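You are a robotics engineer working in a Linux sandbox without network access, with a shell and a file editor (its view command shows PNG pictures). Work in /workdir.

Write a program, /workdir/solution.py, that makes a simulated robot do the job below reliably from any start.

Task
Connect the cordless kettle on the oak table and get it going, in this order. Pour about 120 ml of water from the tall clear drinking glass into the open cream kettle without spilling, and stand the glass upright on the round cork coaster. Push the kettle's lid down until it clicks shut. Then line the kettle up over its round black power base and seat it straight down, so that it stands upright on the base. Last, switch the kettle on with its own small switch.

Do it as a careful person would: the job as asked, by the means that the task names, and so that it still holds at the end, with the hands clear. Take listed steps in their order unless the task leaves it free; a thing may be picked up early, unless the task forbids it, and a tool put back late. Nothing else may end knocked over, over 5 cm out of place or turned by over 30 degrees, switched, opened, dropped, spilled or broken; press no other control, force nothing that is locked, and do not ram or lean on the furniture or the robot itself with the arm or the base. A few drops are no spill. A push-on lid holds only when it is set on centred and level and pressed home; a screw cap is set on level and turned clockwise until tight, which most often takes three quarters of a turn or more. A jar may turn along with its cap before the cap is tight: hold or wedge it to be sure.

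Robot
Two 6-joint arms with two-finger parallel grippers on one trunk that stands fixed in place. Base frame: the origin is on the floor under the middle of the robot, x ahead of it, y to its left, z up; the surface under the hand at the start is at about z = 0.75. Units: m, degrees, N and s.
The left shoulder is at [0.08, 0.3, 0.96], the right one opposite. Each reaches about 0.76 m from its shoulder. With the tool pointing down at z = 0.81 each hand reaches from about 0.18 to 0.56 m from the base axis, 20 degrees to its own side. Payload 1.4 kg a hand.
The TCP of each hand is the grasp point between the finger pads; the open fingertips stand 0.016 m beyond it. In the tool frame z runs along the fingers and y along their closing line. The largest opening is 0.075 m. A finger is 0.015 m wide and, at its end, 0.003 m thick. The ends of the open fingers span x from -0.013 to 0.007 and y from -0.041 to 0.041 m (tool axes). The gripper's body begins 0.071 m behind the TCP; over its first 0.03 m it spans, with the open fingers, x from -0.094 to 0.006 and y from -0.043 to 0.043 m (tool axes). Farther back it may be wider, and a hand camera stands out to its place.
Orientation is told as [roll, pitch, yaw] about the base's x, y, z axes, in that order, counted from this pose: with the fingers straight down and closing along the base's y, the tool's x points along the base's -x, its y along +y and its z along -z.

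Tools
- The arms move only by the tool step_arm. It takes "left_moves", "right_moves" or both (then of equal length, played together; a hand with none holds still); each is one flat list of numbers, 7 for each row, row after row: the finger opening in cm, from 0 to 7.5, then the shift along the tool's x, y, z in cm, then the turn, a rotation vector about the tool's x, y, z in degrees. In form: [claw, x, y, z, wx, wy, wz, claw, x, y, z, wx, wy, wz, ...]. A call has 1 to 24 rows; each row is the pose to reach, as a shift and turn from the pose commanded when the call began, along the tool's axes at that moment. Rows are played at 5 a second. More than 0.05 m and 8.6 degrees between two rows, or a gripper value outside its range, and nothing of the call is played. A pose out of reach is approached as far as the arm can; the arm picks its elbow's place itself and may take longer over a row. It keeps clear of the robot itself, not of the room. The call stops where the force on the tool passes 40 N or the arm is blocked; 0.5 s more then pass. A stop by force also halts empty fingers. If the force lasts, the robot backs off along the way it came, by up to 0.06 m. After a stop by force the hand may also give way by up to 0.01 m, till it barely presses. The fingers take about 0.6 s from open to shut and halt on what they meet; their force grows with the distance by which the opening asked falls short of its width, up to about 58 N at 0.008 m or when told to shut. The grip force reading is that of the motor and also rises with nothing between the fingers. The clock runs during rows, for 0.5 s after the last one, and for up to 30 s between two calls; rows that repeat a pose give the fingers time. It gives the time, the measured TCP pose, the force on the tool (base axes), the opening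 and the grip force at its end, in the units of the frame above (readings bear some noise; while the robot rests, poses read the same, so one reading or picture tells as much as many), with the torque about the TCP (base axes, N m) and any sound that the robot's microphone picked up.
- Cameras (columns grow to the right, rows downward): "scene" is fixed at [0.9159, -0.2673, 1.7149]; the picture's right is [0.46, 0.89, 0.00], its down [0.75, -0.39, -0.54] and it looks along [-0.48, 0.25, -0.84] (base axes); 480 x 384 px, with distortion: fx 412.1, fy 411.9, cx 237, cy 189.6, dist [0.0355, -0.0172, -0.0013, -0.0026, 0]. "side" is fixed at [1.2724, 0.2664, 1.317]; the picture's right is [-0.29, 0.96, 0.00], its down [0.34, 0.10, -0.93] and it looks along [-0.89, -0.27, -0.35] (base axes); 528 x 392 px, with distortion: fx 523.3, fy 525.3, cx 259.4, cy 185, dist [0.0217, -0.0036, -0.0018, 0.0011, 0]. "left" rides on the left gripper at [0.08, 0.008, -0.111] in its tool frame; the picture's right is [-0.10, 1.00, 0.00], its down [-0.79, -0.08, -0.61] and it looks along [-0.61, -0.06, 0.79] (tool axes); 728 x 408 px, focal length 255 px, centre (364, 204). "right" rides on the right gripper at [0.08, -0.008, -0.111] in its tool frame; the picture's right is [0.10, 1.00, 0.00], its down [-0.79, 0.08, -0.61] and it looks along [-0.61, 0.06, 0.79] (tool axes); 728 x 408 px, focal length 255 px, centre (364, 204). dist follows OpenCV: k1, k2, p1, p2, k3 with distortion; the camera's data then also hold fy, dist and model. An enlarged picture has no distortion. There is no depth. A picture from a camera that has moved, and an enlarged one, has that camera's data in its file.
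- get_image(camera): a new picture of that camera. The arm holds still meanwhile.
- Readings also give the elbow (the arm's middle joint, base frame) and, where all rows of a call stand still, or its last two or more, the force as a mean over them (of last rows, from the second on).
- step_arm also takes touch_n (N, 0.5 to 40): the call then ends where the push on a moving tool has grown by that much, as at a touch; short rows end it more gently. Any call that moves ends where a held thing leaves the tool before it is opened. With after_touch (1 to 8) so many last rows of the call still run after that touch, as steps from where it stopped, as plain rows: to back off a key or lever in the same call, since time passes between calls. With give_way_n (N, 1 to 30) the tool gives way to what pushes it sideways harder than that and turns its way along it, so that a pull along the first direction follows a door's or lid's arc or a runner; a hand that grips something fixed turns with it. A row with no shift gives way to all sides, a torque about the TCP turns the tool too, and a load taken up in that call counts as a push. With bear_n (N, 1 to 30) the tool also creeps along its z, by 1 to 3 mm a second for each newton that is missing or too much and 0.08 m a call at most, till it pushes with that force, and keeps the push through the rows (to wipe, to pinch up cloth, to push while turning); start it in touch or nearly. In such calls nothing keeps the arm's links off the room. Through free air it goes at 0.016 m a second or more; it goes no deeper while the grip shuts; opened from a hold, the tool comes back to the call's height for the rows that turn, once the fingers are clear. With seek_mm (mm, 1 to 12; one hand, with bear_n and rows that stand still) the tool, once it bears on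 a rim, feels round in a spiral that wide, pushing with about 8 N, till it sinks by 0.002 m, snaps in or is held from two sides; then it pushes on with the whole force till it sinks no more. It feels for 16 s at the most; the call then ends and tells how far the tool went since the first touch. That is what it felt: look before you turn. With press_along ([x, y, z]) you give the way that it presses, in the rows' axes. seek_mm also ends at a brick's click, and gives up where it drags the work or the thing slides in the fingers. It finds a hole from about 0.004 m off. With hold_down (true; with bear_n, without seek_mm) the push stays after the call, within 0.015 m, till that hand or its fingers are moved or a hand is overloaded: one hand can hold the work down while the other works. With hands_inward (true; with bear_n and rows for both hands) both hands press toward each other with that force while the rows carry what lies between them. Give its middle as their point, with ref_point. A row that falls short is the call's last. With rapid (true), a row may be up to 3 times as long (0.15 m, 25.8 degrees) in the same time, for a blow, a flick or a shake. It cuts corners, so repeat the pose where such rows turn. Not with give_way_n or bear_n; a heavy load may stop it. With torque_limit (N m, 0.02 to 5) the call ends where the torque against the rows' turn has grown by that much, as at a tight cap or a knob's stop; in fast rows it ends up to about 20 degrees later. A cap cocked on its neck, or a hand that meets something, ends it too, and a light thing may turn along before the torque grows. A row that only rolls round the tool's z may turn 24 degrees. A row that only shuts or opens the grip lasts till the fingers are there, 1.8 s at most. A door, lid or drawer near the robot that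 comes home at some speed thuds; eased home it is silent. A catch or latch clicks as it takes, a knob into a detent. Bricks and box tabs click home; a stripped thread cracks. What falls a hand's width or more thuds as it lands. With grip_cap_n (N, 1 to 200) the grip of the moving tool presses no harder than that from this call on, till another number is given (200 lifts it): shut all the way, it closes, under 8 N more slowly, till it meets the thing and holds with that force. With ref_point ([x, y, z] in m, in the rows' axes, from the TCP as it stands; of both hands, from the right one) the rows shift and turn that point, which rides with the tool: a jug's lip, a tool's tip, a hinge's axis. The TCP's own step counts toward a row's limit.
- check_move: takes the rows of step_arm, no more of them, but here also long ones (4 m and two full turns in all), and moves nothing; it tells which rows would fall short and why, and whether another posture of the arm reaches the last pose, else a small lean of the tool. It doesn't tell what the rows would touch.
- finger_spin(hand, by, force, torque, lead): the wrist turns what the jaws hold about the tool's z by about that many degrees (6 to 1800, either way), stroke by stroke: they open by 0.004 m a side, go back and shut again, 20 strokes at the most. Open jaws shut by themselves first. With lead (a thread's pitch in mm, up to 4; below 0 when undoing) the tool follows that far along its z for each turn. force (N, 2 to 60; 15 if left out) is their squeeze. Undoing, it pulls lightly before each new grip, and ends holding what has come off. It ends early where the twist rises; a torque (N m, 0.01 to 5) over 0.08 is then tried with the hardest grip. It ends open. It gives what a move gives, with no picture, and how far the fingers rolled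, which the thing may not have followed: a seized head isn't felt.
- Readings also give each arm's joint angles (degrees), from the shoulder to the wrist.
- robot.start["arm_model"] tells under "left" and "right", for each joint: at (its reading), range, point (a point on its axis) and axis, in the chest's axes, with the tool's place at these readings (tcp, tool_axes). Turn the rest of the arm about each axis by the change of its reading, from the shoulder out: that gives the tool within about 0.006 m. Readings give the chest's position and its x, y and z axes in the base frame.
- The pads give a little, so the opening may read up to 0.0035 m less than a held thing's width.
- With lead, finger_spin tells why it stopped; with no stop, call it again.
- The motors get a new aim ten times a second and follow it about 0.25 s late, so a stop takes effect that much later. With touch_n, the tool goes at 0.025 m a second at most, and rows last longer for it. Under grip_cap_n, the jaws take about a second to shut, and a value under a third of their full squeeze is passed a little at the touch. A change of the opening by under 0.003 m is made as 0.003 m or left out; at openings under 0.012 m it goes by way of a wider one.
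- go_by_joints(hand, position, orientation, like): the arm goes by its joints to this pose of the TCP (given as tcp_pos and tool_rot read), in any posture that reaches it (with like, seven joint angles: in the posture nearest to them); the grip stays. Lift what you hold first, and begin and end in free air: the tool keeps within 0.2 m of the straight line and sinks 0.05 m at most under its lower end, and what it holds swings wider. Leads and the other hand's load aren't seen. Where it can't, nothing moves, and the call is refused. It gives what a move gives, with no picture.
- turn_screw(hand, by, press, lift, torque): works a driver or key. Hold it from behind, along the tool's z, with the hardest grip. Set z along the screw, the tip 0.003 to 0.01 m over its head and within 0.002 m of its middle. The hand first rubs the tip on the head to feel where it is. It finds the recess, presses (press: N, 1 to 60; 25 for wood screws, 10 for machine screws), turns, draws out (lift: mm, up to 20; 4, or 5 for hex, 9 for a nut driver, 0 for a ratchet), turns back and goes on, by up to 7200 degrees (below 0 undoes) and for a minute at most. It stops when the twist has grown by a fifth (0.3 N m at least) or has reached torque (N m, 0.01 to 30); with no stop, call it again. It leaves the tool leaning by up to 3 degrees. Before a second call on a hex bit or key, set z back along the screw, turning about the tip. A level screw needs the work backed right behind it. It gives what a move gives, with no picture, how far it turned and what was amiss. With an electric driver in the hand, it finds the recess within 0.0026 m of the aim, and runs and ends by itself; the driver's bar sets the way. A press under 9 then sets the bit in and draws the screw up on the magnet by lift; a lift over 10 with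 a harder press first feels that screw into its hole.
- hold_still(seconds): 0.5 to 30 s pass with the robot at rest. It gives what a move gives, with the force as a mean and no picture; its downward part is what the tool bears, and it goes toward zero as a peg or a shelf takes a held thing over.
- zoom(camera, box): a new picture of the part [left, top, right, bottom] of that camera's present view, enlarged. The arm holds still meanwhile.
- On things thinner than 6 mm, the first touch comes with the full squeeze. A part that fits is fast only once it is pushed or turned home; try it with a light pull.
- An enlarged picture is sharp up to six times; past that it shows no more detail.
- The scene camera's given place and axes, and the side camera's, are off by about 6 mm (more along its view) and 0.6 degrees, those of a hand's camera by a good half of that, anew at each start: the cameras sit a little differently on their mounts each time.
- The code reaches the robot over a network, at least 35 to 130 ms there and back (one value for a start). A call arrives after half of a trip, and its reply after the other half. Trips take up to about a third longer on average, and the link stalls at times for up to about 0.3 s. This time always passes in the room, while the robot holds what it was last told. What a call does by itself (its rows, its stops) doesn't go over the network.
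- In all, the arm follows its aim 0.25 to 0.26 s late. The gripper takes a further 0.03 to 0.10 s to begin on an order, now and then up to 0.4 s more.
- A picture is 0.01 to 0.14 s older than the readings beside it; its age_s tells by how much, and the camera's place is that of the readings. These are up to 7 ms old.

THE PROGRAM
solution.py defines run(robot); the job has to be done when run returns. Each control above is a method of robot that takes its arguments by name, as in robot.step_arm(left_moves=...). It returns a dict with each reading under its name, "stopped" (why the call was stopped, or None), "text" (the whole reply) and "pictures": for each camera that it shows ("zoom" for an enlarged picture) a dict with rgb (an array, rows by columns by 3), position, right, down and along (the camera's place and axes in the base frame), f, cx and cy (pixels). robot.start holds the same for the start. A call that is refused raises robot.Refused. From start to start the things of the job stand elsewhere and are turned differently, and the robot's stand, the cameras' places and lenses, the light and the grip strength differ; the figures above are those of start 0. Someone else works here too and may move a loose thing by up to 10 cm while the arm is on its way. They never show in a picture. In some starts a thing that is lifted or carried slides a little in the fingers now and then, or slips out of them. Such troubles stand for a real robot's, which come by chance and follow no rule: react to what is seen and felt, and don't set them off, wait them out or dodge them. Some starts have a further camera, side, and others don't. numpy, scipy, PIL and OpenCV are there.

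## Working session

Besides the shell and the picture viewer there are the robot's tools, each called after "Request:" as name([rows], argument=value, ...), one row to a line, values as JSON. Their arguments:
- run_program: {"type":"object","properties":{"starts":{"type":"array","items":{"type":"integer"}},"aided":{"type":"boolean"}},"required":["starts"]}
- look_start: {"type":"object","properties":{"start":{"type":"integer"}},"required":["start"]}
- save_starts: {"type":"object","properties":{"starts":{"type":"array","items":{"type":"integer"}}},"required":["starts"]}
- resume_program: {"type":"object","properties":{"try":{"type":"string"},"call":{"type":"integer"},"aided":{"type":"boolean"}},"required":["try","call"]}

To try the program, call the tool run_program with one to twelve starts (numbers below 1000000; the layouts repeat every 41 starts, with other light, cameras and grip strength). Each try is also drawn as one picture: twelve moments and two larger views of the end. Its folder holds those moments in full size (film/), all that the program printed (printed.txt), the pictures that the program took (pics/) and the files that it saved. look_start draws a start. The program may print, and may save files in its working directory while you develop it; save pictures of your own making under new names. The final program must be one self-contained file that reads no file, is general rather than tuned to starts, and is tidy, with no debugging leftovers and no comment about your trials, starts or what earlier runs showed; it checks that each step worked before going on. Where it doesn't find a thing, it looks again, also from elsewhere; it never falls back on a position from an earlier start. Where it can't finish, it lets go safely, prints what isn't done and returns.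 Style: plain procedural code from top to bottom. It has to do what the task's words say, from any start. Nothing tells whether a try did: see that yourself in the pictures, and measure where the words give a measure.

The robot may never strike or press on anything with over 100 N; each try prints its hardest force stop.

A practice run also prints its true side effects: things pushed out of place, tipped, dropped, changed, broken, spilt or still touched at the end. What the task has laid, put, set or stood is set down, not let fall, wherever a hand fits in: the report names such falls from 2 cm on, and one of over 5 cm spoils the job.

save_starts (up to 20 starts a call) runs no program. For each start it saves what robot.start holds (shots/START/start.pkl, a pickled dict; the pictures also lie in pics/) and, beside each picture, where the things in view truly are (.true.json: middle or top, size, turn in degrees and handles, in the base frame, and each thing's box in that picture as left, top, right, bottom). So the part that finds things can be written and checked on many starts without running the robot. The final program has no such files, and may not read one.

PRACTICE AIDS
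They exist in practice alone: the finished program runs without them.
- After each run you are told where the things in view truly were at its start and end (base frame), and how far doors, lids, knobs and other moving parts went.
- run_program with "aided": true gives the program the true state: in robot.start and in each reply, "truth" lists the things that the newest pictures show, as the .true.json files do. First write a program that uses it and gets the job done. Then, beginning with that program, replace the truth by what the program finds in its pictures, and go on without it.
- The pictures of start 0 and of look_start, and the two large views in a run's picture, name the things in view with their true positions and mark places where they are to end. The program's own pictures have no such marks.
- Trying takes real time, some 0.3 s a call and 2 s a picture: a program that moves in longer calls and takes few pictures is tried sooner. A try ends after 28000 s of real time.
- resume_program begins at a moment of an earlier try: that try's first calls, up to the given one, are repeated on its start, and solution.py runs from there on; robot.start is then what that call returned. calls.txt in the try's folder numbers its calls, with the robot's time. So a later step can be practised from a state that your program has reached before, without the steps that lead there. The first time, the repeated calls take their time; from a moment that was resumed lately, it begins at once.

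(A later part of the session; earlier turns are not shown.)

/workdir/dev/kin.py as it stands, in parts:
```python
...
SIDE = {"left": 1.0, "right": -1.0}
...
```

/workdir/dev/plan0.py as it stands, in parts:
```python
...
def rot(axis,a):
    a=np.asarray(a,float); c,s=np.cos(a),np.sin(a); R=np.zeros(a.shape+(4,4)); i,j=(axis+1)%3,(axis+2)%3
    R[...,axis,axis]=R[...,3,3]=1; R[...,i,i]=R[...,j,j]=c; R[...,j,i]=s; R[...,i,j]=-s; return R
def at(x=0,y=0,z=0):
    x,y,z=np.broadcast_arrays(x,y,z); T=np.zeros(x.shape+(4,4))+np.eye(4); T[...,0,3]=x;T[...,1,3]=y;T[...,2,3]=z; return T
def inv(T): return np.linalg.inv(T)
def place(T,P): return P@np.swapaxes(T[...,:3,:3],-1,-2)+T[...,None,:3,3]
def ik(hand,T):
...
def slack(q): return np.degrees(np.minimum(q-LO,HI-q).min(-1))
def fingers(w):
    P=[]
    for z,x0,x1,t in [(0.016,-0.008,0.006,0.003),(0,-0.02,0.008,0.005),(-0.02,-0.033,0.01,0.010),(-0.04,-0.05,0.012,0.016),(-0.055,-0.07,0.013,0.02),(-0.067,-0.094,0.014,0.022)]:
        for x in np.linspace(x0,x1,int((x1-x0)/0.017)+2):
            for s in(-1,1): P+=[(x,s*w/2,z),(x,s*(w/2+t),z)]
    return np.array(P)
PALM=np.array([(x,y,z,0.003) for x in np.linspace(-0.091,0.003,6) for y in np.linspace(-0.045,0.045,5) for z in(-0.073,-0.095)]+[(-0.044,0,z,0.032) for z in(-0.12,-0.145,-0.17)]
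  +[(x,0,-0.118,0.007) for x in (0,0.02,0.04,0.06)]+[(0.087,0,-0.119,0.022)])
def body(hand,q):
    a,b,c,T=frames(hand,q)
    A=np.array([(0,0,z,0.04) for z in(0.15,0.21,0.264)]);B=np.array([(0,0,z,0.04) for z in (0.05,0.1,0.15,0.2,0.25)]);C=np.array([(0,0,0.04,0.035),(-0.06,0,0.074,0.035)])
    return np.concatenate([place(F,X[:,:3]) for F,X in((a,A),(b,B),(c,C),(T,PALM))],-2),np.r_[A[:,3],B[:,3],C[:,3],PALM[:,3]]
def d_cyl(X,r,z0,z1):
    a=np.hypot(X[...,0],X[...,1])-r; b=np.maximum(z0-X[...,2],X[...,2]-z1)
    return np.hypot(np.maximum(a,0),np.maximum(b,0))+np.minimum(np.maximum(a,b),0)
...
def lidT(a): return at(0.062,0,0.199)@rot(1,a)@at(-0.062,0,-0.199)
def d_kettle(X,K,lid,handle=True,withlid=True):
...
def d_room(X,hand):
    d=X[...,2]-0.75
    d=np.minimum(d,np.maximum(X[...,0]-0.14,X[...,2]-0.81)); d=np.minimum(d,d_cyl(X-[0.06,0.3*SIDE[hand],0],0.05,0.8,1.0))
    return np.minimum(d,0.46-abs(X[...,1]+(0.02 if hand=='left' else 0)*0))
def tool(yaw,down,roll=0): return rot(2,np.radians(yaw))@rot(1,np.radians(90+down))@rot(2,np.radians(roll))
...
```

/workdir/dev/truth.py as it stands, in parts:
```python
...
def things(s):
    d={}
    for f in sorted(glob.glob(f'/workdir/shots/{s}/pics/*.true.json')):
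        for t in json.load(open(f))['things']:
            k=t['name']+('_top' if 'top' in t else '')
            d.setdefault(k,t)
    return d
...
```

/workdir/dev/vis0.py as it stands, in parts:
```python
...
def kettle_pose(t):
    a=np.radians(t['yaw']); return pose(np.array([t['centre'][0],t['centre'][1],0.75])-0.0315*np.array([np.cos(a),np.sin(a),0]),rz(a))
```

```bash
cd /workdir/dev; cat vis0.py; cat shape.py; cat fitshape.py; cat truth.py; cat st1.py; cat e2.py
```

```text
import cv2, numpy as np
from kin import *
from scipy.optimize import least_squares

def make_view(p):
    rgb = np.asarray(p["rgb"], np.float32)
    axes = Rotation.from_matrix(np.array([p["right"], p["down"], p["along"]]).T).as_matrix()
    return {"rgb": rgb, "soft": cv2.GaussianBlur(rgb, (0, 0), 0.7), "T": pose(p["position"], axes), "f": np.array([p["f"], p.get("fy", p["f"])]),
            "c": np.array([p["cx"], p["cy"]])+OFF, "dist": p.get("dist")}
OFF=-0.5
def to_pixels(view, points):
    xy = points[..., :2] / np.maximum(points[..., 2:], 1e-3)
    if view["dist"] is not None:
        k1, k2, p1, p2, k3 = view["dist"]
        x, y = xy[..., 0], xy[..., 1]
        r2 = np.minimum(x * x + y * y, 1.5)
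        k = 1 + r2 * (k1 + r2 * (k2 + r2 * k3))
        xy = np.stack([x * k + 2 * p1 * x * y + p2 * (r2 + 2 * x * x), y * k + p1 * (r2 + 2 * y * y) + 2 * p2 * x * y], -1)
    return xy * view["f"] + view["c"]

def project(view, points, T=None):
    return to_pixels(view, apply(inverse(view["T"] if T is None else T), points))

def sample(image, uv):
    uv = np.asarray(uv, np.float32)
    flat = uv.reshape(len(uv), -1, 2)
    return cv2.remap(image, flat[..., 0], flat[..., 1], cv2.INTER_LINEAR, borderMode=cv2.BORDER_REPLICATE).reshape(uv.shape[:-1] + image.shape[2:])

def ring(r, z, n=48, a=None):
    a = np.arange(n) * 2 * np.pi / n if a is None else a
    return np.stack([r * np.cos(a), r * np.sin(a), z + 0 * a], -1)

def delta(x):
    return pose(x[:3], turn(x[3:6]))
def kettle_pose(t):
    a=np.radians(t['yaw']); return pose(np.array([t['centre'][0],t['centre'][1],0.75])-0.0315*np.array([np.cos(a),np.sin(a),0]),rz(a))
import sys; sys.path.insert(0,'/workdir/dev')
from vis0 import *
DARK,ANY,LINE=0,1,2
SH=dict(r0=0.076,r1=0.078,r2=0.0775,r3=0.0725,r4=0.066,r5=0.0605,band_z=0.017,band_r=0.0762,foot_r=0.075,foot_z=0.003,
 mouth_r=0.057,mouth_z=0.196,rim_r=0.0605,rim_z=0.192,
 h0z=0.184,h1x=0.124,h1z=0.184,h2x=0.129,h2z=0.058,h3z=0.044,hr=0.0115,hry=0.0115,hc=0.025,
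 lid_r=0.06,lid_cut=-0.05,lid_z0=0.197,lid_z1=0.202,lid_x=0.0,plug_r=0.055,plug_z=0.19,knob_r=0.014,knob_z=0.222,knob_x=0.0,knob_h=0.003,
 sw0=0.099,sw1=0.127,sww=0.013,swz=0.023,swh=0.003)
PZ=np.array([0.018,0.028,0.04,0.085,0.14,0.19])
HINGE=np.array([0.062,0,0.199])
def handle_path(s):
    a,b,c,d=[np.array([x,0,z]) for x,z in ((0.06,s['h0z']),(s['h1x'],s['h1z']),(s['h2x'],s['h2z']),(0.075,s['h3z']))]
    t=np.linspace(0,1,7)[:,None]; k=s['hc']
    def corner(p,q,r):
        u,v=q+k*unit(p-q),q+k*unit(r-q); return (1-t)**2*u+2*t*(1-t)*q+t*t*v
    c1,c2=corner(a,b,c),corner(b,c,d)
    return np.vstack([np.linspace(a,c1[0],6)[:-1],c1,np.linspace(c1[-1],c2[0],12)[1:-1],c2,np.linspace(c2[-1],d,5)[1:]])
def curve(P,eye,inside,closed=True):
    t=np.roll(P,-1,0)-np.roll(P,1,0) if closed else np.gradient(P,axis=0)
    m=unit(np.cross(t,P-eye)); return P,m*np.sign(np.sum(m*(P-inside),-1))[:,None]
def sides(z,r,eye):
    slope=np.gradient(r,z); d=np.hypot(*eye[:2]); a0=np.arctan2(eye[1],eye[0])
    c=np.clip((r+slope*(eye[2]-z))/d,-1,1)
    P=[];M=[]
    for sg in (-1,1):
        a=a0+sg*np.arccos(c); P.append(ring(r,z,a=a)); M.append(unit(ring(1,-slope,a=a)))
    return np.vstack(P),np.vstack(M),np.tile(abs(c)<0.95,2)
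def lid_T(ang):
    return pose(HINGE,ry(ang))@pose(-HINGE)
def lid_ring(r,z,s,cut=None):
    P=ring(r,z,48); cut=s['lid_cut']+(s['lid_r']-r)*0 if cut is None else cut
    P[:,0]=np.maximum(P[:,0],cut); P[:,0]+=s['lid_x']; return P
def inside_kettle(X,s,ang,tol=0.002):
    r=np.hypot(X[...,0],X[...,1]); z=X[...,2]
    body=(r<np.interp(z,PZ,[s['r%d'%i] for i in range(6)])-tol)&(z<0.196-tol)&(z>0)
    L=apply(inverse(lid_T(ang)),X)
    lid=(np.hypot(L[...,0],L[...,1])<s['lid_r']-tol)&(abs(L[...,2]-0.198)<0.007)&(L[...,0]>s['lid_cut']+tol)
    H=handle_path(s)
    hd=np.zeros(X.shape[:-1],bool); near=(abs(X[...,1])<0.012)&(X[...,0]>0.05)
    hd[near]=np.min(np.linalg.norm(X[near][:,None]-H,axis=-1),1)<s['hr']-tol
    return body|lid|hd
def kettle_contour(s,eye,ang):
    out=[]
    def add(name,kind,P,M,ok=None): out.append((name,kind,P,M,np.ones(len(P),bool) if ok is None else ok))
    z=np.linspace(0.024,0.175,24); P,M,ok=sides(z,np.interp(z,PZ,[s['r%d'%i] for i in range(6)]),eye); add('side',ANY,P,M,ok)
    P,M=curve(ring(s['band_r'],s['band_z'],64),eye,0); M=M*np.sign(M[:,2:]); front=np.sum(unit(P*[1,1,0])*unit(eye-P),1)>0.15; add('band',DARK,P,M,front)
    P,M=curve(ring(s['foot_r'],s['foot_z'],64),eye,0); M=-M*np.sign(M[:,2:]); add('foot',DARK,P,M,front)
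    P,M=curve(ring(s['mouth_r'],s['mouth_z'],48),eye,[0,0,s['mouth_z']]); add('mouth',DARK,P,M,(P[:,0]>-0.045)&(P[:,0]<0.054)&(eye[2]>0.23)&(ang>1))
    H=handle_path(s); t=unit(np.gradient(H,axis=0)); m=unit(np.cross(t,H-eye))
    ext=np.sqrt((m[:,1:2]*s['hry'])**2+(1-m[:,1:2]**2)*s['hr']**2)
    ok=(np.abs(np.sum(t*unit(H-eye),1))<0.85)&(np.hypot(H[:,0],0)>np.interp(H[:,2],PZ,[s['r%d'%i] for i in range(6)])+0.008)
    for sg in (-1,1): add('handle',DARK,H+sg*m*ext,sg*m,ok)
    L=lid_T(ang); e=apply(inverse(L),eye)
    def hull(name,rings,L,e,ok=None):
        allp=np.vstack(rings); c=allp.mean(0)
        for R in rings:
            P,M=curve(R,e,R.mean(0)); good=((allp@M.T)-np.sum(P*M,1)).max(0)<0.0004
            add(name,DARK,apply(L,P),M@L[:3,:3].T,good if ok is None else good&ok(P))
    hull('lid',[lid_ring(s['lid_r'],s['lid_z0'],s),lid_ring(s['lid_r'],s['lid_z1'],s),lid_ring(s['plug_r'],s['plug_z'],s)],L,e,lambda P:P[:,0]<0.052)
    hull('knob',[ring(s['knob_r'],s['knob_z']+d,16)+[s['knob_x'],0,0] for d in (-s['knob_h'],s['knob_h'])],L,e)
    W=pose([0,0,0],rz(-np.pi/3)); u=np.array([-.6,-.2,.2,.6]); sq=np.vstack([np.c_[u,-np.ones(4)],np.c_[np.ones(4),u],np.c_[-u,np.ones(4)],np.c_[-np.ones(4),-u]])
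    sq=sq*[(s['sw1']-s['sw0'])/2,s['sww']]+[(s['sw1']+s['sw0'])/2,0]
    ee=apply(inverse(W),eye)
    tt=np.repeat([[1,0,0],[0,1,0],[-1,0,0],[0,-1,0]],4,0)
    for d in (-1,1):
        P=np.c_[sq,np.full(16,s['swz']+d*s['swh'])]; M=unit(np.cross(tt,P-ee)); M*=np.sign(np.sum(M*(P-P.mean(0)),1))[:,None]
        add('switch',DARK,apply(W,P),M@W[:3,:3].T,(M[:,2]*d>0)&(np.arange(16)<12))
    names=np.concatenate([[o[0]]*len(o[2]) for o in out]); kind=np.concatenate([[o[1]]*len(o[2]) for o in out])
    return np.vstack([o[2] for o in out]),np.vstack([o[3] for o in out]),kind,np.concatenate([o[4] for o in out]),names
def unhidden(P,M,eye,s,ang,names):
    Q=P+0.002*M*(names!='mouth')[:,None]*(names!='band')[:,None]; X=Q[:,None]+unit(eye-Q)[:,None]*np.arange(0.008,0.26,0.005)[:,None]
    vis=~inside_kettle(X,s,ang).any(1)
    behind=Q[:,None]-unit(eye-Q)[:,None]*np.arange(0.0,0.1,0.004)[:,None]
    L=apply(inverse(lid_T(ang)),behind)
    onlid=((np.hypot(L[...,0],L[...,1])<s['lid_r']+0.002)&(abs(L[...,2]-0.198)<0.004)).any(1)
    return vis&~(onlid&(names=='knob'))
def base_contour(s,eye):
    out=[]
    P,M=curve(ring(s['base_r'],s['base_z'],64),eye,[0,0,s['base_z']]); back=np.sum(unit(P*[1,1,0])*unit(eye-P),1)<-0.03
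    P2,M2=curve(ring(s['base_r0'],s['base_z0'],64),eye,[0,0,0]); front=np.sum(unit(P*[1,1,0])*unit(eye-P),1)>0.03
    return np.vstack([P,P2]),np.vstack([M,M2]),np.zeros(128,int),np.r_[back,front],np.array(['btop']*64+['bfoot']*64)
SH.update(base_r=0.0895,base_z=0.023,base_r0=0.0895,base_z0=0.001)
GRIP=np.array([[303,170],[311,178],[311,300],[425,300],[425,178],[436,170],[490,235],[575,300],[535,375],[535,408],[220,408],[170,300],[255,232]])
def own_mask(hand):
    m=np.zeros((408,728),np.uint8); G=GRIP.copy()
    G=np.array([[300,160],[315,175],[315,285],[422,285],[422,175],[436,160],[495,228],[578,295],[535,375],[535,408],[215,408],[168,300],[250,225]])
    cv2.fillPoly(m,[G],1); return m
def profiles(view,uv,n,R):
    s=np.arange(-R-1,R+1.01,0.5); t=n[:,::-1]*[1,-1]
    X=uv[:,None,None]+s[None,:,None,None]*n[:,None,None]+np.array([-1.2,0,1.2])[None,None,:,None]*t[:,None,None]
    I=sample(view['soft'],X).mean(2)
    return s[2:-2],I
def strength(I,kind):
    g=(I[:,3:-1]-I[:,1:-3]); lum=I.mean(-1)
    inner=lum[:,:-4]
    dark=g.mean(-1)/(inner+20)*60
    anyy=np.linalg.norm(g,axis=-1)/1.7+1.5*np.linalg.norm(g-g.mean(-1,keepdims=True),axis=-1)
    return np.where((kind==DARK)[:,None],dark,anyy), np.where((kind==DARK)[:,None],g.mean(-1),anyy)
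def match(view,Tc,To,P,M,kind,ok,R):
    A=inverse(Tc)@To; X=apply(A,P); uv=to_pixels(view,X); n=unit((M@A[:3,:3].T)[:,:2]); h,w=view['rgb'].shape[:2]
    ok=ok&(X[:,2]>0.02)&(uv[:,0]>3)&(uv[:,0]<w-4)&(uv[:,1]>3)&(uv[:,1]<h-4)
    if 'mask' in view: ok&=sample(view['mask'],uv[:,None])[:,0]==0
    s,I=profiles(view,uv,n,R); S,G=strength(I,kind)
    peak=(G>=np.roll(G,1,1))&(G>=np.roll(G,-1,1)); peak[:,[0,-1]]=False
    sc=np.where(peak,np.minimum(S,25+0.1*S)*np.exp(-0.5*(s/(0.7*R))**2),-1); j=np.clip(sc.argmax(1),1,len(s)-2); i=np.arange(len(j))
    a,b,c=G[i,j-1],G[i,j],G[i,j+1]; off=s[j]+0.5*np.clip(0.5*(a-c)/np.minimum(a-2*b+c,-1e-6),-.5,.5)
    good=ok&(sc[i,j]>0)&(S[i,j]>3)
    return good,n,np.sum(n*uv,1)+off,uv,ok
from shape import *; from truth import *; from mont import mont
import pickle
np.set_printoptions(precision=2,suppress=True,linewidth=200)
log=pickle.load(open('runs/004_start0/log.pkl','rb')); log0=pickle.load(open('runs/003_start0/log.pkl','rb'))
th=things(0); K=kettle_pose(th['kettle']); B=pose([*th['kettle base']['centre'][:2],0.75]); ANG=np.radians(81.8)
views=[]
g=0
for l in log:
    for c,p in l['r'].get('pictures',{}).items():
        cam=l['kw']['camera']; v=make_view(p); v['cam']=cam
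        if c in SIDE: v['mask']=own_mask(c); g+=1
        if cam in SIDE:
            v['g']='h%d'%g; v['reply']=l['reply']
            if c=='zoom':
                m=own_mask(cam); b=l['kw']['box']; v['mask']=cv2.resize(m[b[1]:b[3],b[0]:b[2]],(728,408))
        else: v['g']=cam
        if c in('scene','side'): continue
        views.append(v)
for i in (0,2,4):
    v=make_view(log0[i][2]['pictures']['zoom']); v['cam']=v['g']=log0[i][1]['camera']; views.append(v)
for c in ('scene','side'):
    v=make_view(start(0)['pictures'][c]); v['cam']=v['g']=c; views.append(v)
groups={v['g']:np.zeros(6) for v in views}
def contours(s,Tc,vis=True):
    eye=apply(inverse(K),Tc[:3,3]); P,M,kind,ok,names=kettle_contour(s,eye,ANG)
    if vis: ok=ok&unhidden(P,M,eye,s,ANG,names)
    P2,M2,k2,ok2,n2=base_contour(s,apply(inverse(B),Tc[:3,3]))
    return np.vstack([apply(K,P),apply(B,P2)]),np.vstack([M@K[:3,:3].T,M2]),np.r_[kind,k2],np.r_[ok,ok2],np.r_[names,n2]
def coarse(v):
    # search the rotation error on a grid
    P,M,kind,ok,names=contours(SH,v['T']); best=(-1,None)
    lum=np.log(cv2.GaussianBlur(v['rgb'].mean(-1),(0,0),2.5)+20); gx,gy=cv2.Sobel(lum,5,1,0),cv2.Sobel(lum,5,0,1)
    ok&=kind==DARK; P,M=P[ok],M[ok]
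    for a in np.arange(-9,9.1,.7):
      for b in np.arange(-9,9.1,.7):
        for c in (-4,0,4):
            x=np.r_[0,0,0,np.radians([a,b,c])]; A=inverse(v['T']@delta(x)); uv=to_pixels(v,apply(A,P)); n=unit((M@A[:3,:3].T)[:,:2])
            o=(uv[:,0]>0)&(uv[:,0]<727)&(uv[:,1]>0)&(uv[:,1]<407)&(sample(v['mask'],uv[:,None])[:,0]==0)
            sc=(np.clip(sample(gx,uv[:,None])[:,0]*n[:,0]+sample(gy,uv[:,None])[:,0]*n[:,1],-.5,1)*o).sum()
            if sc>best[0]: best=(sc,x)
    return best[1]
import os
if os.path.exists('dev/fit.pkl'): groups,S0=pickle.load(open('dev/fit.pkl','rb')); SH.update(S0)
else:
    for v in views:
        if v['g'][0]=='h' and not groups[v['g']].any(): groups[v['g']]=coarse(v)
def fitgroup(gn,Rs):
    for R in Rs:
        ms=[]
        for v in views:
            if v['g']!=gn: continue
            Tc=v['T']@delta(groups[gn]); P,M,kind,ok,names=contours(SH,Tc)
            good,n,d,uv,ok=match(v,Tc,np.eye(4),P,M,kind,ok,R*(2 if v['f'][0]>1000 else 1)); ms.append((v,P[good],n[good],d[good]))
        def res(x): return np.concatenate([np.sum(project(v,P,v['T']@delta(x))*n,1)-d for v,P,n,d in ms]+[x/np.array([.02]*3+[.1]*3)])
        groups[gn]=least_squares(res,groups[gn],loss='cauchy',f_scale=R/5,x_scale=0.01).x
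if not os.path.exists('dev/fit.pkl'):
    for gn in groups: fitgroup(gn,[16,12,8,6,4,4])
keys=[k for k in SH if k not in('base_r','lid_x')]; gs=list(groups)
S00=dict(SH)
for it in range(3):
    rowsJ=[];rowsr=[]
    for v in views:
        x=groups[v['g']]; Tc=v['T']@delta(x); P,M,kind,ok,names=contours(SH,Tc)
        good,n,d,uv,ok=match(v,Tc,np.eye(4),P,M,kind,ok,(5 if v['f'][0]<1000 else 10)); v['last']=(good,n,d,uv,ok)
        f=lambda P,x:(np.sum(project(v,P,v['T']@delta(x))*n,1)-d)[good]
        r=f(P,x); J=np.zeros((len(r),len(keys)+6*len(gs)))
        for i,k in enumerate(keys):
            s=dict(SH); s[k]+=1e-5; J[:,i]=(f(contours(s,Tc,False)[0],x)-r)/1e-5
        for i in range(6):
            y=x.copy(); y[i]+=1e-6; J[:,len(keys)+6*gs.index(v['g'])+i]=(f(P,y)-r)/1e-6
        sig=0.5*max(1,(v['f'][0]/500)**.7); rowsJ.append(J/sig); rowsr.append(r/sig)
    J=np.vstack(rowsJ); r=np.concatenate(rowsr); J[np.abs(J).max(1)>1e5]=0
    pri=np.r_[[1/0.002]*len(keys),np.tile([1/.015]*3+[1/.1]*3,len(gs))]
    for k in ('mouth_z','r1','base_z'): pri[keys.index(k)]=1/0.00002
    x0=np.r_[[SH[k]-S00[k] for k in keys],np.concatenate([groups[g] for g in gs])]; dx=np.zeros(len(pri))
    for _ in range(10):
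        w=1/(1+((r+J@dx)/1.5)**2); dx=-np.linalg.solve(J.T@(J*w[:,None])+np.diag(pri**2),J.T@(w*r)+pri**2*x0)
    for i,k in enumerate(keys): SH[k]+=dx[i]
    for i,g in enumerate(gs): groups[g]=groups[g]+dx[len(keys)+6*i:][:6]
    print(it,np.median(abs(r+J@dx)))
print({k:round(float(v)*1000,1) for k,v in SH.items()})
pickle.dump((groups,SH),open('dev/fit.pkl','wb'))
ims=[];seen=set();out=[]
for v in views:
    good,n,d,uv,ok=v['last']; im=cv2.resize(v['rgb'].astype(np.uint8)[:,:,::-1],None,fx=1,fy=1); r=d-np.sum(n*uv,1)
    for p,g_,o,rr in zip(uv,good,ok,r):
        if o: cv2.circle(im,tuple(np.round(p*16).astype(int)),20,(0,255,0) if g_ and abs(rr)<1 else (0,0,255),-1,shift=4)
    cv2.putText(im,v['g'],(5,20),0,.6,(255,0,0),2); ims.append(im)
    if v['g'] in seen: continue
    seen.add(v['g']); x=groups[v['g']]
    if v['cam'] in SIDE:
        Tr=read_pose(v['reply'],v['cam']); Tt=v['T']@delta(x)@inverse(v['T'])@Tr; out.append((v['cam'],read_joints(v['reply'],v['cam']),Tr,Tt,v['T']))
        q=solve_arm(v['cam'],Tt)
        print(v['g'],v['cam'],'%.2f'%np.mean((good&(abs(r)<1))[ok]),'q',np.degrees(out[-1][1]).round(),'dpos',(Tt[:3,3]-Tr[:3,3])*1000,'rot(tool)',np.degrees(turn_of(Tr[:3,:3].T@Tt[:3,:3])),'dq',None if q is None else np.degrees(q-out[-1][1]))
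    else: print(v['g'],x[:3]*1000,np.degrees(x[3:]))
pickle.dump(out,open('dev/err0.pkl','wb'))
mont([ims[i] for i in (2,4,7,18,21,23)]+ims[-8:-2],'v/a.jpg',W=2200)
import pickle, json, glob, numpy as np
def things(s):
    d={}
    for f in sorted(glob.glob(f'/workdir/shots/{s}/pics/*.true.json')):
        for t in json.load(open(f))['things']:
            k=t['name']+('_top' if 'top' in t else '')
            d.setdefault(k,t)
    return d
def start(s): return pickle.load(open(f'/workdir/shots/{s}/start.pkl','rb'))
from plan0 import *; from truth import *; from vis0 import kettle_pose
np.set_printoptions(precision=0,suppress=True,linewidth=200)
h='right'
def clear(T,w,obs):
    q=ik(h,T); X,r=body(h,q); F=place(T,fingers(w))
    return np.minimum((obs(X)-r).min(-1),obs(F).min(-1)),slack(q),q
for s in range(40):
    th=things(s); K=kettle_pose(th['kettle']); g=np.array(th['tall glass']['centre']); c=np.array(th['coaster']['centre']); sb=np.array(th['sugar bowl']['centre'])
    obs=lambda X:np.minimum(np.minimum(d_kettle(X,K,1.43),d_room(X,h)),d_cyl(X-[*sb[:2],0.75],0.045,0,0.094))
    line='%2d yaw %4d '%(s,th['kettle']['yaw'])
    for down,gz in [(15,0.115),(25,0.118),(35,0.12),(45,0.125),(55,0.13)]:
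        G=at(z=gz)@tool(0,down)
        yaw=np.radians(np.arange(-80,100,5))
        o=[]
        for p in (g,c):
            T=at(p[0],p[1],0.75)@rot(2,yaw)@G; T=np.stack([T,T@at(z=-0.05) if down>60 else at(z=0.0)@at(p[0],p[1],0.75)@rot(2,yaw)@at(-0.06)@G,at(z=0.06)@T],1)
            cl,sl,q=clear(T,0.075,obs); o.append(np.minimum(cl*1000,sl*3).min(1).max())
        psi,spin,hh=[a.ravel() for a in np.meshgrid(np.radians(np.arange(-60,150,10)),np.radians(np.arange(-180,180,10)),[0.03,0.045,0.06])]
        al=np.radians([0,30,50,62,75,88]); inset=np.array([-0.1,-0.085,-0.055,-0.022,-0.02,-0.02]); up=np.array([0.02,0.02,0.02,0.008,0,0])
        Gl=at(*K[:2,3],0.946)@rot(2,psi)[:,None]@at(inset,0,hh[:,None]+up)@rot(1,al)@at(-0.03,0,-0.176)@rot(2,spin)[:,None]
        T=Gl@G; ok=slack(ik(h,T)).min(1)>0
        if ok.any():
            T,Gl,psi,spin,hh=T[ok],Gl[ok],psi[ok],spin[ok],hh[ok]
            cl,sl,q=clear(T,0.06,obs); cl=np.minimum(cl,obs(place(Gl,GL)).min(-1)+0.005)
            sc=np.minimum(np.minimum(cl*1000,sl*3).min(1),20)-(hh-0.03)*200; b=sc.argmax()
            line+='| %2d: %3.0f %3.0f p%3.0f (%4.0f %4.0f %2.0f)'%(down,o[0],o[1],np.minimum(cl*1000,sl*3).min(1)[b],np.degrees(psi[b]),np.degrees(spin[b]),hh[b]*1000)
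        else: line+='| %2d: %3.0f %3.0f none               '%(down,o[0],o[1])
    print(line)
def run(robot):
  begin(robot)
  try:
    for h in SIDE: go_line(h,shifted(S['cmd'][h],[0,0,0.1]))
    K=kpose(); h='right'; g=S['truth']['tall glass']['centre']; c=S['truth']['coaster']['centre']
    G=at(z=0.115)@tool4(0,15); G0=at(g[0],g[1],0.75)@rot(2,np.radians(10))
    go_joint(h,tocmd(h,G0@at(-0.08,0,0.1)@G)); path(h,[G0@at(-0.07)@G]); settle(h,G0@at(-0.07)@G); show(h,'pre'); call('get_image',camera=h)
    path(h,[G0@G],step=0.02); show(h,'in'); call('get_image',camera=h); claw(h,0); show(h,'grip'); tr('tall glass'); call('get_image',camera=h)
    path(h,[at(z=0.07)@G0@G],step=0.02); show(h,'lift'); tr('tall glass'); call('get_image',camera=h)
    al=np.radians([0,30,50,62,75,88]); inset=np.array([-0.1,-0.085,-0.055,-0.022,-0.02,-0.02]); up=np.array([0.02,0.02,0.02,0.008,0,0])
    def P(a):
        a=np.radians(a); return at(*K[:2,3],0.946)@rot(2,np.radians(140))@at(np.interp(a,al,inset),0,0.045+np.interp(a,al,up))@rot(1,a)@at(-0.03,0,-0.176)@rot(2,np.radians(-90))@G
    go_joint(h,withoff(h,P(0)),step=0.025,angle=5); settle(h,P(0)); show(h,'0'); tr('tall glass'); zoom_at('side',P(0)[:3,3],0.22); call('get_image',camera=h)
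    path(h,[P(a) for a in range(5,61,5)]); settle(h,P(60)); show(h,'60'); tr('tall glass'); zoom_at('side',P(60)[:3,3],0.3); call('get_image',camera=h)
    for a0,a1 in ((60,70),(70,75),(75,78),(78,80)):
        path(h,[P(a) for a in np.linspace(a0,a1,6)[1:]]); show(h,str(a1)); tr('tall glass'); zoom_at('side',P(a1)[:3,3],0.3); call('get_image',camera=h)
    zoom_at('scene',P(80)[:3,3],0.3)
    for i in range(2): call('hold_still',seconds=2); show(h,'hold'); zoom_at('side',P(80)[:3,3],0.3)
    path(h,[P(a) for a in range(75,-1,-5)]); show(h,'0'); tr('tall glass'); zoom_at('side',P(0)[:3,3],0.22); call('get_image',camera=h)
    C0=at(c[0],c[1],0.756)@rot(2,np.radians(10))@G
    go_joint(h,withoff(h,at(z=0.03)@C0),step=0.025,angle=5); settle(h,at(z=0.03)@C0); show(h,'over'); tr('tall glass')
    for z in (0.01,0,-0.005,-0.01): path(h,[at(z=z)@C0],step=0.005); show(h,'down'); tr('tall glass')
    claw(h,7.5); show(h,'open'); tr('tall glass'); path(h,[C0@at(z=-0.0),at(-0.07)@C0,at(-0.1,0,0.15)@C0]); zoom_at('side',[c[0],c[1],0.84],0.22); zoom_at('scene',[c[0],c[1],0.84],0.2)
    go_joint(h,tool([0.3,-0.3,1.05],20,50))
    # lid
    h='left'
    def L(a,d=0): return pose((K@lidT(np.radians(a))@[-0.02,0,0.204+d,1])[:3],(K@tool4(180,40))[:3,:3])@at(z=-0.014)
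    go_joint(h,tocmd(h,L(82,0.06)),claw=6); settle(h,L(82,0.06)); call('get_image',camera=h)
    path(h,[L(82,0.01)]+[L(a) for a in range(80,49,-6)],step=0.015); show(h,'lid50'); tr('kettle lid'); zoom_at('side',[*K[:2,3],0.98],0.25)
    path(h,[L(50,0.02)],step=0.01); show(h,'back'); tr('kettle lid')
    for a in (40,20,10,5,0,-3,-6,-10,-14):
        path(h,[L(a)],step=0.01); show(h,'lid%d'%a); tr('kettle lid')
        if S['truth']['kettle lid']['now']<0.3: break
    path(h,[L(0,0.06)]); tr('kettle lid','kettle'); zoom_at('side',[*K[:2,3],0.95],0.15); zoom_at('scene',[*K[:2,3],0.95],0.2)
    for name,g in [('behind40',at(0.112,0,0.125)@tool4(180,40)),('steep70',at(0.108,0,0.148)@tool4(180,70)),('behind20',at(0.112,0,0.12)@tool4(180,20)),('side55',at(0.124,0,0.12)@tool4(125,30)@at(z=0.012))]:
        K=kpose(); T=K@g; OFFS[h]=np.zeros(6); print(name,np.degrees(ik(h,T)))
        path(h,[at(z=0.03)@T@at(z=-0.08)],claw=5); path(h,[T@at(z=-0.05)]); settle(h,T@at(z=-0.05)); path(h,[T],step=0.015); claw(h,0); show(h,'grip'); tr('kettle'); call('get_image',camera=h)
        path(h,[at(z=0.04)@T],step=0.008); show(h,'lift'); tr('kettle')
        for i in range(2): settle(h,at(z=0.04)@T); show(h,'settle'); tr('kettle')
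        call('hold_still',seconds=3); show(h,'held'); tr('kettle'); zoom_at('side',[*K[:2,3],0.9],0.35); call('get_image',camera=h)
        path(h,[T],step=0.008); OFFS[h]=np.zeros(6); path(h,[T],step=0.008,angle=2); show(h,'down'); tr('kettle'); claw(h,5); path(h,[T@at(z=-0.06),at(z=0.03)@T@at(z=-0.09)]); tr('kettle')
  finally: finish()
```

View /workdir/start0/pics/000_scene.png

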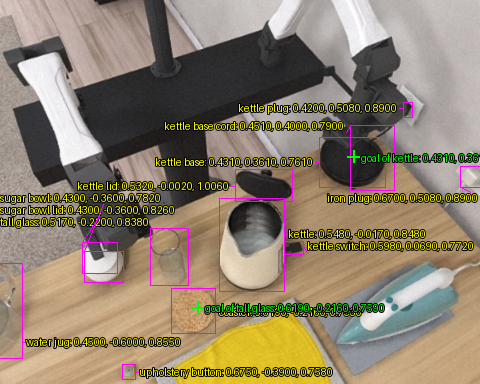

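View /workdir/start0/pics/000_side.png

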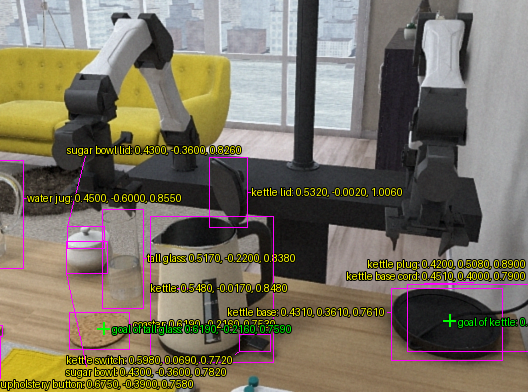

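```bash
cd /workdir/dev; cat > t6.py <<'E'
from plan0 import *; from truth import *; from vis0 import kettle_pose
rows=[]
for s in range(40):
    th=things(s); K=kettle_pose(th['kettle']); y=(th['kettle']['yaw']+60)%360-60
    H=(K@[0.122,0,0.12,1])[:3]; c=lambda n:'%.2f %5.2f'%tuple(th[n]['centre'][:2])
    tb=[v for k,v in th.items() if 'table' in k]
    rows.append((y,'%2d yaw %4d K %.2f %5.2f dL %.2f dR %.2f glass %s coast %s base %s'%(s,y,*K[:2,3],np.linalg.norm(H-[.08,.3,.96]),np.linalg.norm(H-[.08,-.3,.96]),c('tall glass'),c('coaster'),c('kettle base'))))
for y,l in sorted(rows): print(l)
print(list(th))
E
python3 t6.py
```

```text
37 yaw  -18 K 0.50  0.02 dL 0.63 dR 0.61 glass 0.48 -0.26 coast 0.64 -0.33 base 0.52  0.29
14 yaw   -9 K 0.50  0.03 dL 0.62 dR 0.63 glass 0.42 -0.14 coast 0.57 -0.25 base 0.43  0.41
36 yaw   -8 K 0.49  0.02 dL 0.61 dR 0.62 glass 0.41 -0.18 coast 0.62 -0.21 base 0.52  0.40
 7 yaw   -5 K 0.43  0.01 dL 0.57 dR 0.57 glass 0.35 -0.25 coast 0.49 -0.14 base 0.43  0.29
16 yaw   -4 K 0.44  0.04 dL 0.56 dR 0.59 glass 0.33 -0.13 coast 0.48 -0.14 base 0.44  0.33
33 yaw   -4 K 0.45  0.01 dL 0.59 dR 0.59 glass 0.39 -0.17 coast 0.57 -0.18 base 0.45  0.35
 9 yaw   -3 K 0.48 -0.04 dL 0.64 dR 0.59 glass 0.39 -0.20 coast 0.59 -0.29 base 0.51  0.26
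30 yaw   -2 K 0.45 -0.01 dL 0.59 dR 0.58 glass 0.34 -0.15 coast 0.52 -0.27 base 0.38  0.41
 1 yaw    0 K 0.41 -0.11 dL 0.61 dR 0.49 glass 0.30 -0.30 coast 0.48 -0.30 base 0.43  0.28
 3 yaw    3 K 0.50 -0.00 dL 0.62 dR 0.63 glass 0.39 -0.13 coast 0.58 -0.22 base 0.43  0.41
32 yaw    5 K 0.40 -0.11 dL 0.60 dR 0.49 glass 0.46 -0.30 coast 0.60 -0.34 base 0.52  0.25
 5 yaw    7 K 0.53 -0.06 dL 0.67 dR 0.63 glass 0.49 -0.22 coast 0.62 -0.23 base 0.60  0.28
 4 yaw   10 K 0.49 -0.01 dL 0.61 dR 0.63 glass 0.57 -0.16 coast 0.67 -0.27 base 0.49  0.35
25 yaw   10 K 0.47  0.04 dL 0.57 dR 0.64 glass 0.44 -0.17 coast 0.62 -0.20 base 0.48  0.36
34 yaw   15 K 0.43 -0.02 dL 0.55 dR 0.57 glass 0.34 -0.19 coast 0.53 -0.18 base 0.40  0.28
19 yaw   35 K 0.47 -0.03 dL 0.56 dR 0.60 glass 0.33 -0.26 coast 0.53 -0.22 base 0.40  0.33
12 yaw   60 K 0.44 -0.07 dL 0.51 dR 0.55 glass 0.39 -0.31 coast 0.55 -0.33 base 0.54  0.30
22 yaw   81 K 0.47 -0.04 dL 0.48 dR 0.57 glass 0.37 -0.22 coast 0.51 -0.33 base 0.42  0.23
28 yaw   84 K 0.49 -0.05 dL 0.49 dR 0.57 glass 0.37 -0.24 coast 0.52 -0.25 base 0.50  0.34
24 yaw   86 K 0.49 -0.06 dL 0.49 dR 0.56 glass 0.33 -0.13 coast 0.58 -0.21 base 0.45  0.38
21 yaw   90 K 0.44 -0.08 dL 0.45 dR 0.51 glass 0.44 -0.22 coast 0.57 -0.31 base 0.49  0.26
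23 yaw   90 K 0.48 -0.01 dL 0.45 dR 0.58 glass 0.34 -0.23 coast 0.54 -0.18 base 0.49  0.31
31 yaw   95 K 0.52 -0.11 dL 0.53 dR 0.54 glass 0.50 -0.30 coast 0.71 -0.15 base 0.53  0.31
39 yaw  103 K 0.50  0.07 dL 0.42 dR 0.63 glass 0.33 -0.08 coast 0.53 -0.17 base 0.41  0.37
26 yaw  109 K 0.46 -0.10 dL 0.45 dR 0.48 glass 0.44 -0.29 coast 0.58 -0.30 base 0.48  0.28
 0 yaw  136 K 0.57 -0.04 dL 0.48 dR 0.54 glass 0.52 -0.22 coast 0.62 -0.22 base 0.43  0.36
11 yaw  169 K 0.49 -0.09 dL 0.48 dR 0.38 glass 0.45 -0.25 coast 0.60 -0.29 base 0.44  0.25
 8 yaw  172 K 0.55  0.04 dL 0.44 dR 0.51 glass 0.49 -0.12 coast 0.58 -0.29 base 0.55  0.31
 2 yaw  174 K 0.54 -0.04 dL 0.48 dR 0.44 glass 0.36 -0.29 coast 0.57 -0.22 base 0.37  0.21
 6 yaw  174 K 0.56  0.01 dL 0.47 dR 0.49 glass 0.49 -0.15 coast 0.66 -0.29 base 0.47  0.27
10 yaw  175 K 0.59 -0.06 dL 0.53 dR 0.47 glass 0.47 -0.22 coast 0.62 -0.24 base 0.54  0.26
13 yaw  186 K 0.56  0.00 dL 0.49 dR 0.47 glass 0.57 -0.15 coast 0.66 -0.28 base 0.55  0.24
35 yaw  189 K 0.56  0.02 dL 0.47 dR 0.48 glass 0.41 -0.14 coast 0.58 -0.23 base 0.44  0.25
29 yaw  197 K 0.53  0.02 dL 0.47 dR 0.45 glass 0.34 -0.24 coast 0.54 -0.23 base 0.51  0.31
17 yaw  200 K 0.51 -0.02 dL 0.49 dR 0.40 glass 0.38 -0.25 coast 0.52 -0.24 base 0.39  0.25
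15 yaw  201 K 0.52  0.00 dL 0.48 dR 0.43 glass 0.42 -0.28 coast 0.61 -0.33 base 0.46  0.32
18 yaw  235 K 0.62  0.02 dL 0.61 dR 0.52 glass 0.48 -0.20 coast 0.67 -0.25 base 0.54  0.29
27 yaw  252 K 0.53  0.05 dL 0.56 dR 0.48 glass 0.36 -0.18 coast 0.53 -0.28 base 0.50  0.28
38 yaw  270 K 0.57  0.08 dL 0.60 dR 0.56 glass 0.39 -0.12 coast 0.60 -0.15 base 0.43  0.41
20 yaw  278 K 0.52 -0.04 dL 0.65 dR 0.48 glass 0.48 -0.31 coast 0.71 -0.35 base 0.53  0.31
['tall glass', 'kettle', 'coaster', 'kettle lid', 'kettle base_top', 'kettle switch', 'sugar bowl lid', 'sugar bowl', 'kettle base', 'kettle base cord', 'kettle plug', 'upholstery button', 'water jug', 'iron plug']
```

```bash
cd /workdir/dev; cat > st2.py <<'E'
from plan0 import *; from truth import *; from vis0 import kettle_pose
np.set_printoptions(precision=0,suppress=True,linewidth=200)
R=np.radians
C=[]
for z in (0.10,0.13):
  for phi in range(-120,121,15):
    for d in (15,30,45):
        C.append((('H',z,phi,d),at(0.123,0,z)@tool(180+phi,d)@at(z=0.002),0.05))
for b in (-150,-135,-120,-105,105,120,135,150):
  for sg in (-1,1):
    for d in (35,45,55,65,80):
        C.append((('R',b,sg,d),rot(2,R(b))@at(0.058,0,0.184)@rot(1,R(-6))@tool(90*sg,d),0.04))
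def d_hollow(X,K,lid):
    L=place(inv(K),X); r=np.hypot(L[...,0],L[...,1])
    return r
good=[]
for name,G,w in C:
    P=place(G,PALM[:,:3]); cl=(d_kettle(P,np.eye(4),1.43)-PALM[:,3]).min(); cl=min(cl,(P[:,2]-PALM[:,3]).min())
    F=place(G,fingers(w)); 
    if name[0]=='H': f=d_kettle(F,np.eye(4),1.43,handle=False).min()
    else:
        L=place(inv(lidT(1.43)),F); f=np.maximum(d_cyl(L,0.0585,0.192,0.204),-0.042-L[...,0]).min()
        f=min(f,(np.hypot(F[:,0],F[:,1])*0+1).min())
    if cl>0.012 and f>0.008: good.append((name,G,w))
print(len(good),[g[0] for g in good if g[0][0]=='R'],sorted({g[0][2] for g in good if g[0][0]=='H'}))
Y=np.arange(-60,480,5)
for s in [37,14,36,7,16,9,1,3,32,5,4,25,19,12,0,11,8,6,10,13,35,29,15,18,27,38,20]:
    th=things(s); K=kettle_pose(th['kettle']); g=np.array(th['tall glass']['centre']); sb=np.array(th['sugar bowl']['centre']); b=np.array(th['kettle base']['centre'])
    y0=(th['kettle']['yaw']+60)%360-60; i0=np.argmin(abs(Y-y0))
    Ks=at(*K[:3,3])@rot(2,R(Y)); line='%2d yaw %4d'%(s,y0)
    for kind in 'HR':
      for h in SIDE:
        lo,hi=(y0,None),(y0,None)
        for name,G,w in good:
            if name[0]!=kind: continue
            T=Ks@G; q=ik(h,T); X,r=body(h,q); F=place(T,fingers(w))
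            obs=lambda X:np.minimum(np.minimum(d_cyl(X-[*g[:2],0.75],0.03,0,0.176),d_room(X,h)),d_cyl(X-[*sb[:2],0.75],0.045,0,0.094))
            cl=np.minimum(np.minimum(obs(X),d_kettle(X,Ks,1.43)+0.008)-r,1).min(-1); cl=np.minimum(cl,obs(F).min(-1))
            ok=(cl>0.02)&(slack(q)>0)&(slack(ik(h,T@at(z=-0.05)))>0)
            if not ok[i0]: continue
            j=i0
            while j+1<len(Y) and ok[j+1]: j+=1
            if Y[j]>hi[0]: hi=(Y[j],name)
            j=i0
            while j>0 and ok[j-1]: j-=1
            if Y[j]<lo[0]: lo=(Y[j],name)
        e=hi if y0<100 else lo
        line+=' | %s%s %4d %-18s'%(kind,h[0],e[0],'' if e[1] is None else str(e[1][1:]))
    print(line)
E
time python3 st2.py
```

```text
98 [('R', -150, -1, 35), ('R', -150, -1, 45), ('R', -150, -1, 55), ('R', -150, -1, 65), ('R', -150, -1, 80), ('R', -150, 1, 35), ('R', -150, 1, 45), ('R', -150, 1, 55), ('R', -150, 1, 65), ('R', -135, -1, 65), ('R', -135, -1, 80), ('R', -135, 1, 35), ('R', -135, 1, 45), ('R', -135, 1, 55), ('R', -120, -1, 80), ('R', -120, 1, 35), ('R', -120, 1, 45), ('R', -105, 1, 35), ('R', -105, 1, 45), ('R', 105, -1, 35), ('R', 105, -1, 45), ('R', 120, -1, 35), ('R', 120, -1, 45), ('R', 120, 1, 80), ('R', 135, -1, 35), ('R', 135, -1, 45), ('R', 135, -1, 55), ('R', 135, 1, 65), ('R', 135, 1, 80), ('R', 150, -1, 35), ('R', 150, -1, 45), ('R', 150, -1, 55), ('R', 150, -1, 65), ('R', 150, 1, 35), ('R', 150, 1, 45), ('R', 150, 1, 55), ('R', 150, 1, 65), ('R', 150, 1, 80)] [-90, -75, -60, -45, -30, -15, 0, 15, 30, 45, 60, 75, 90]
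37 yaw  -18 | Hl  -18                    | Hr   -5 (0.1, -90, 15)     | Rl   85 (-150, 1, 35)      | Rr   90 (105, -1, 35)     
14 yaw   -9 | Hl   -9                    | Hr   -5 (0.1, -90, 15)     | Rl   85 (-150, 1, 45)      | Rr   55 (105, -1, 45)     
36 yaw   -8 | Hl   -8                    | Hr    0 (0.1, -90, 15)     | Rl   90 (-150, 1, 35)      | Rr  105 (-105, 1, 45)     
 7 yaw   -5 | Hl  120 (0.1, 90, 15)      | Hr   10 (0.1, -90, 15)     | Rl   90 (-150, 1, 35)      | Rr  120 (-105, 1, 35)     
16 yaw   -4 | Hl  120 (0.1, 90, 15)      | Hr   10 (0.1, -90, 15)     | Rl   95 (-150, 1, 55)      | Rr   65 (135, -1, 55)     
 9 yaw   -3 | Hl   -3                    | Hr    0 (0.1, -90, 15)     | Rl   70 (-150, 1, 35)      | Rr   55 (135, -1, 55)     
 1 yaw    0 | Hl  110 (0.1, 90, 15)      | Hr    5 (0.1, -90, 15)     | Rl   65 (-150, 1, 35)      | Rr  155 (-135, 1, 55)     
 3 yaw    3 | Hl  125 (0.1, 90, 15)      | Hr    3                    | Rl   70 (-150, 1, 45)      | Rr   50 (135, -1, 55)     
32 yaw    5 | Hl  130 (0.1, 75, 30)      | Hr    5                    | Rl   70 (-150, 1, 35)      | Rr  155 (-135, 1, 55)     
 5 yaw    7 | Hl    7                    | Hr    7                    | Rl   65 (-150, 1, 35)      | Rr   80 (-135, 1, 45)     
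 4 yaw   10 | Hl  125 (0.1, 90, 15)      | Hr   10                    | Rl   85 (-150, 1, 35)      | Rr  115 (-135, 1, 45)     
25 yaw   10 | Hl  125 (0.1, 90, 15)      | Hr   10                    | Rl   95 (-150, 1, 35)      | Rr   85 (-120, 1, 45)     
19 yaw   35 | Hl  155 (0.1, 60, 30)      | Hr   35                    | Rl  140 (150, 1, 35)       | Rr  160 (-150, 1, 35)     
12 yaw   60 | Hl  190 (0.1, 15, 45)      | Hr  185 (0.1, 90, 15)      | Rl  135 (150, 1, 35)       | Rr  165 (-150, 1, 35)     
 0 yaw  136 | Hl   30 (0.1, 75, 15)      | Hr   75 (0.1, 90, 15)      | Rl  136                    | Rr   85 (150, 1, 35)      
11 yaw  169 | Hl   55 (0.1, 30, 15)      | Hr   55 (0.1, 90, 15)      | Rl  150 (-150, -1, 35)     | Rr   75 (150, 1, 55)      
 8 yaw  172 | Hl   55 (0.1, 45, 15)      | Hr   85 (0.1, 90, 15)      | Rl  160 (-150, -1, 35)     | Rr  172                   
 6 yaw  174 | Hl   55 (0.1, 45, 30)      | Hr   80 (0.13, 90, 15)     | Rl  165 (-150, -1, 35)     | Rr  174                   
10 yaw  175 | Hl   65 (0.1, 30, 15)      | Hr   95 (0.1, 60, 15)      | Rl  175                    | Rr  170 (150, 1, 45)      
13 yaw  186 | Hl   70 (0.1, 30, 30)      | Hr   80 (0.1, 90, 15)      | Rl  165 (-150, -1, 35)     | Rr  186                   
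35 yaw  189 | Hl   70 (0.1, 30, 45)      | Hr  135 (0.1, 30, 45)      | Rl  160 (-150, -1, 35)     | Rr  160 (150, 1, 35)      
29 yaw  197 | Hl   75 (0.1, 15, 15)      | Hr   80 (0.1, 90, 15)      | Rl  155 (-150, -1, 35)     | Rr   95 (150, 1, 35)      
15 yaw  201 | Hl   75 (0.1, 15, 45)      | Hr   90 (0.1, 75, 15)      | Rl  155 (-150, -1, 35)     | Rr   90 (150, 1, 35)      
18 yaw  235 | Hl  130 (0.1, -45, 30)     | Hr  180 (0.1, -30, 45)     | Rl  180 (-150, -1, 35)     | Rr  235                   
27 yaw  252 | Hl  140 (0.1, -60, 30)     | Hr  205 (0.1, -60, 30)     | Rl  155 (-150, -1, 35)     | Rr  230 (-150, -1, 35)    
38 yaw  270 | Hl  175 (0.1, -90, 15)     | Hr  235 (0.13, -90, 15)    | Rl  160 (-150, -1, 35)     | Rr  250 (-150, -1, 35)    
20 yaw  278 | Hl  160 (0.1, -90, 15)     | Hr  195 (0.1, -60, 30)     | Rl  215 (150, -1, 35)      | Rr  210 (-150, -1, 35)    
real	0m37.707s
user	0m35.241s
sys	0m1.847s
```

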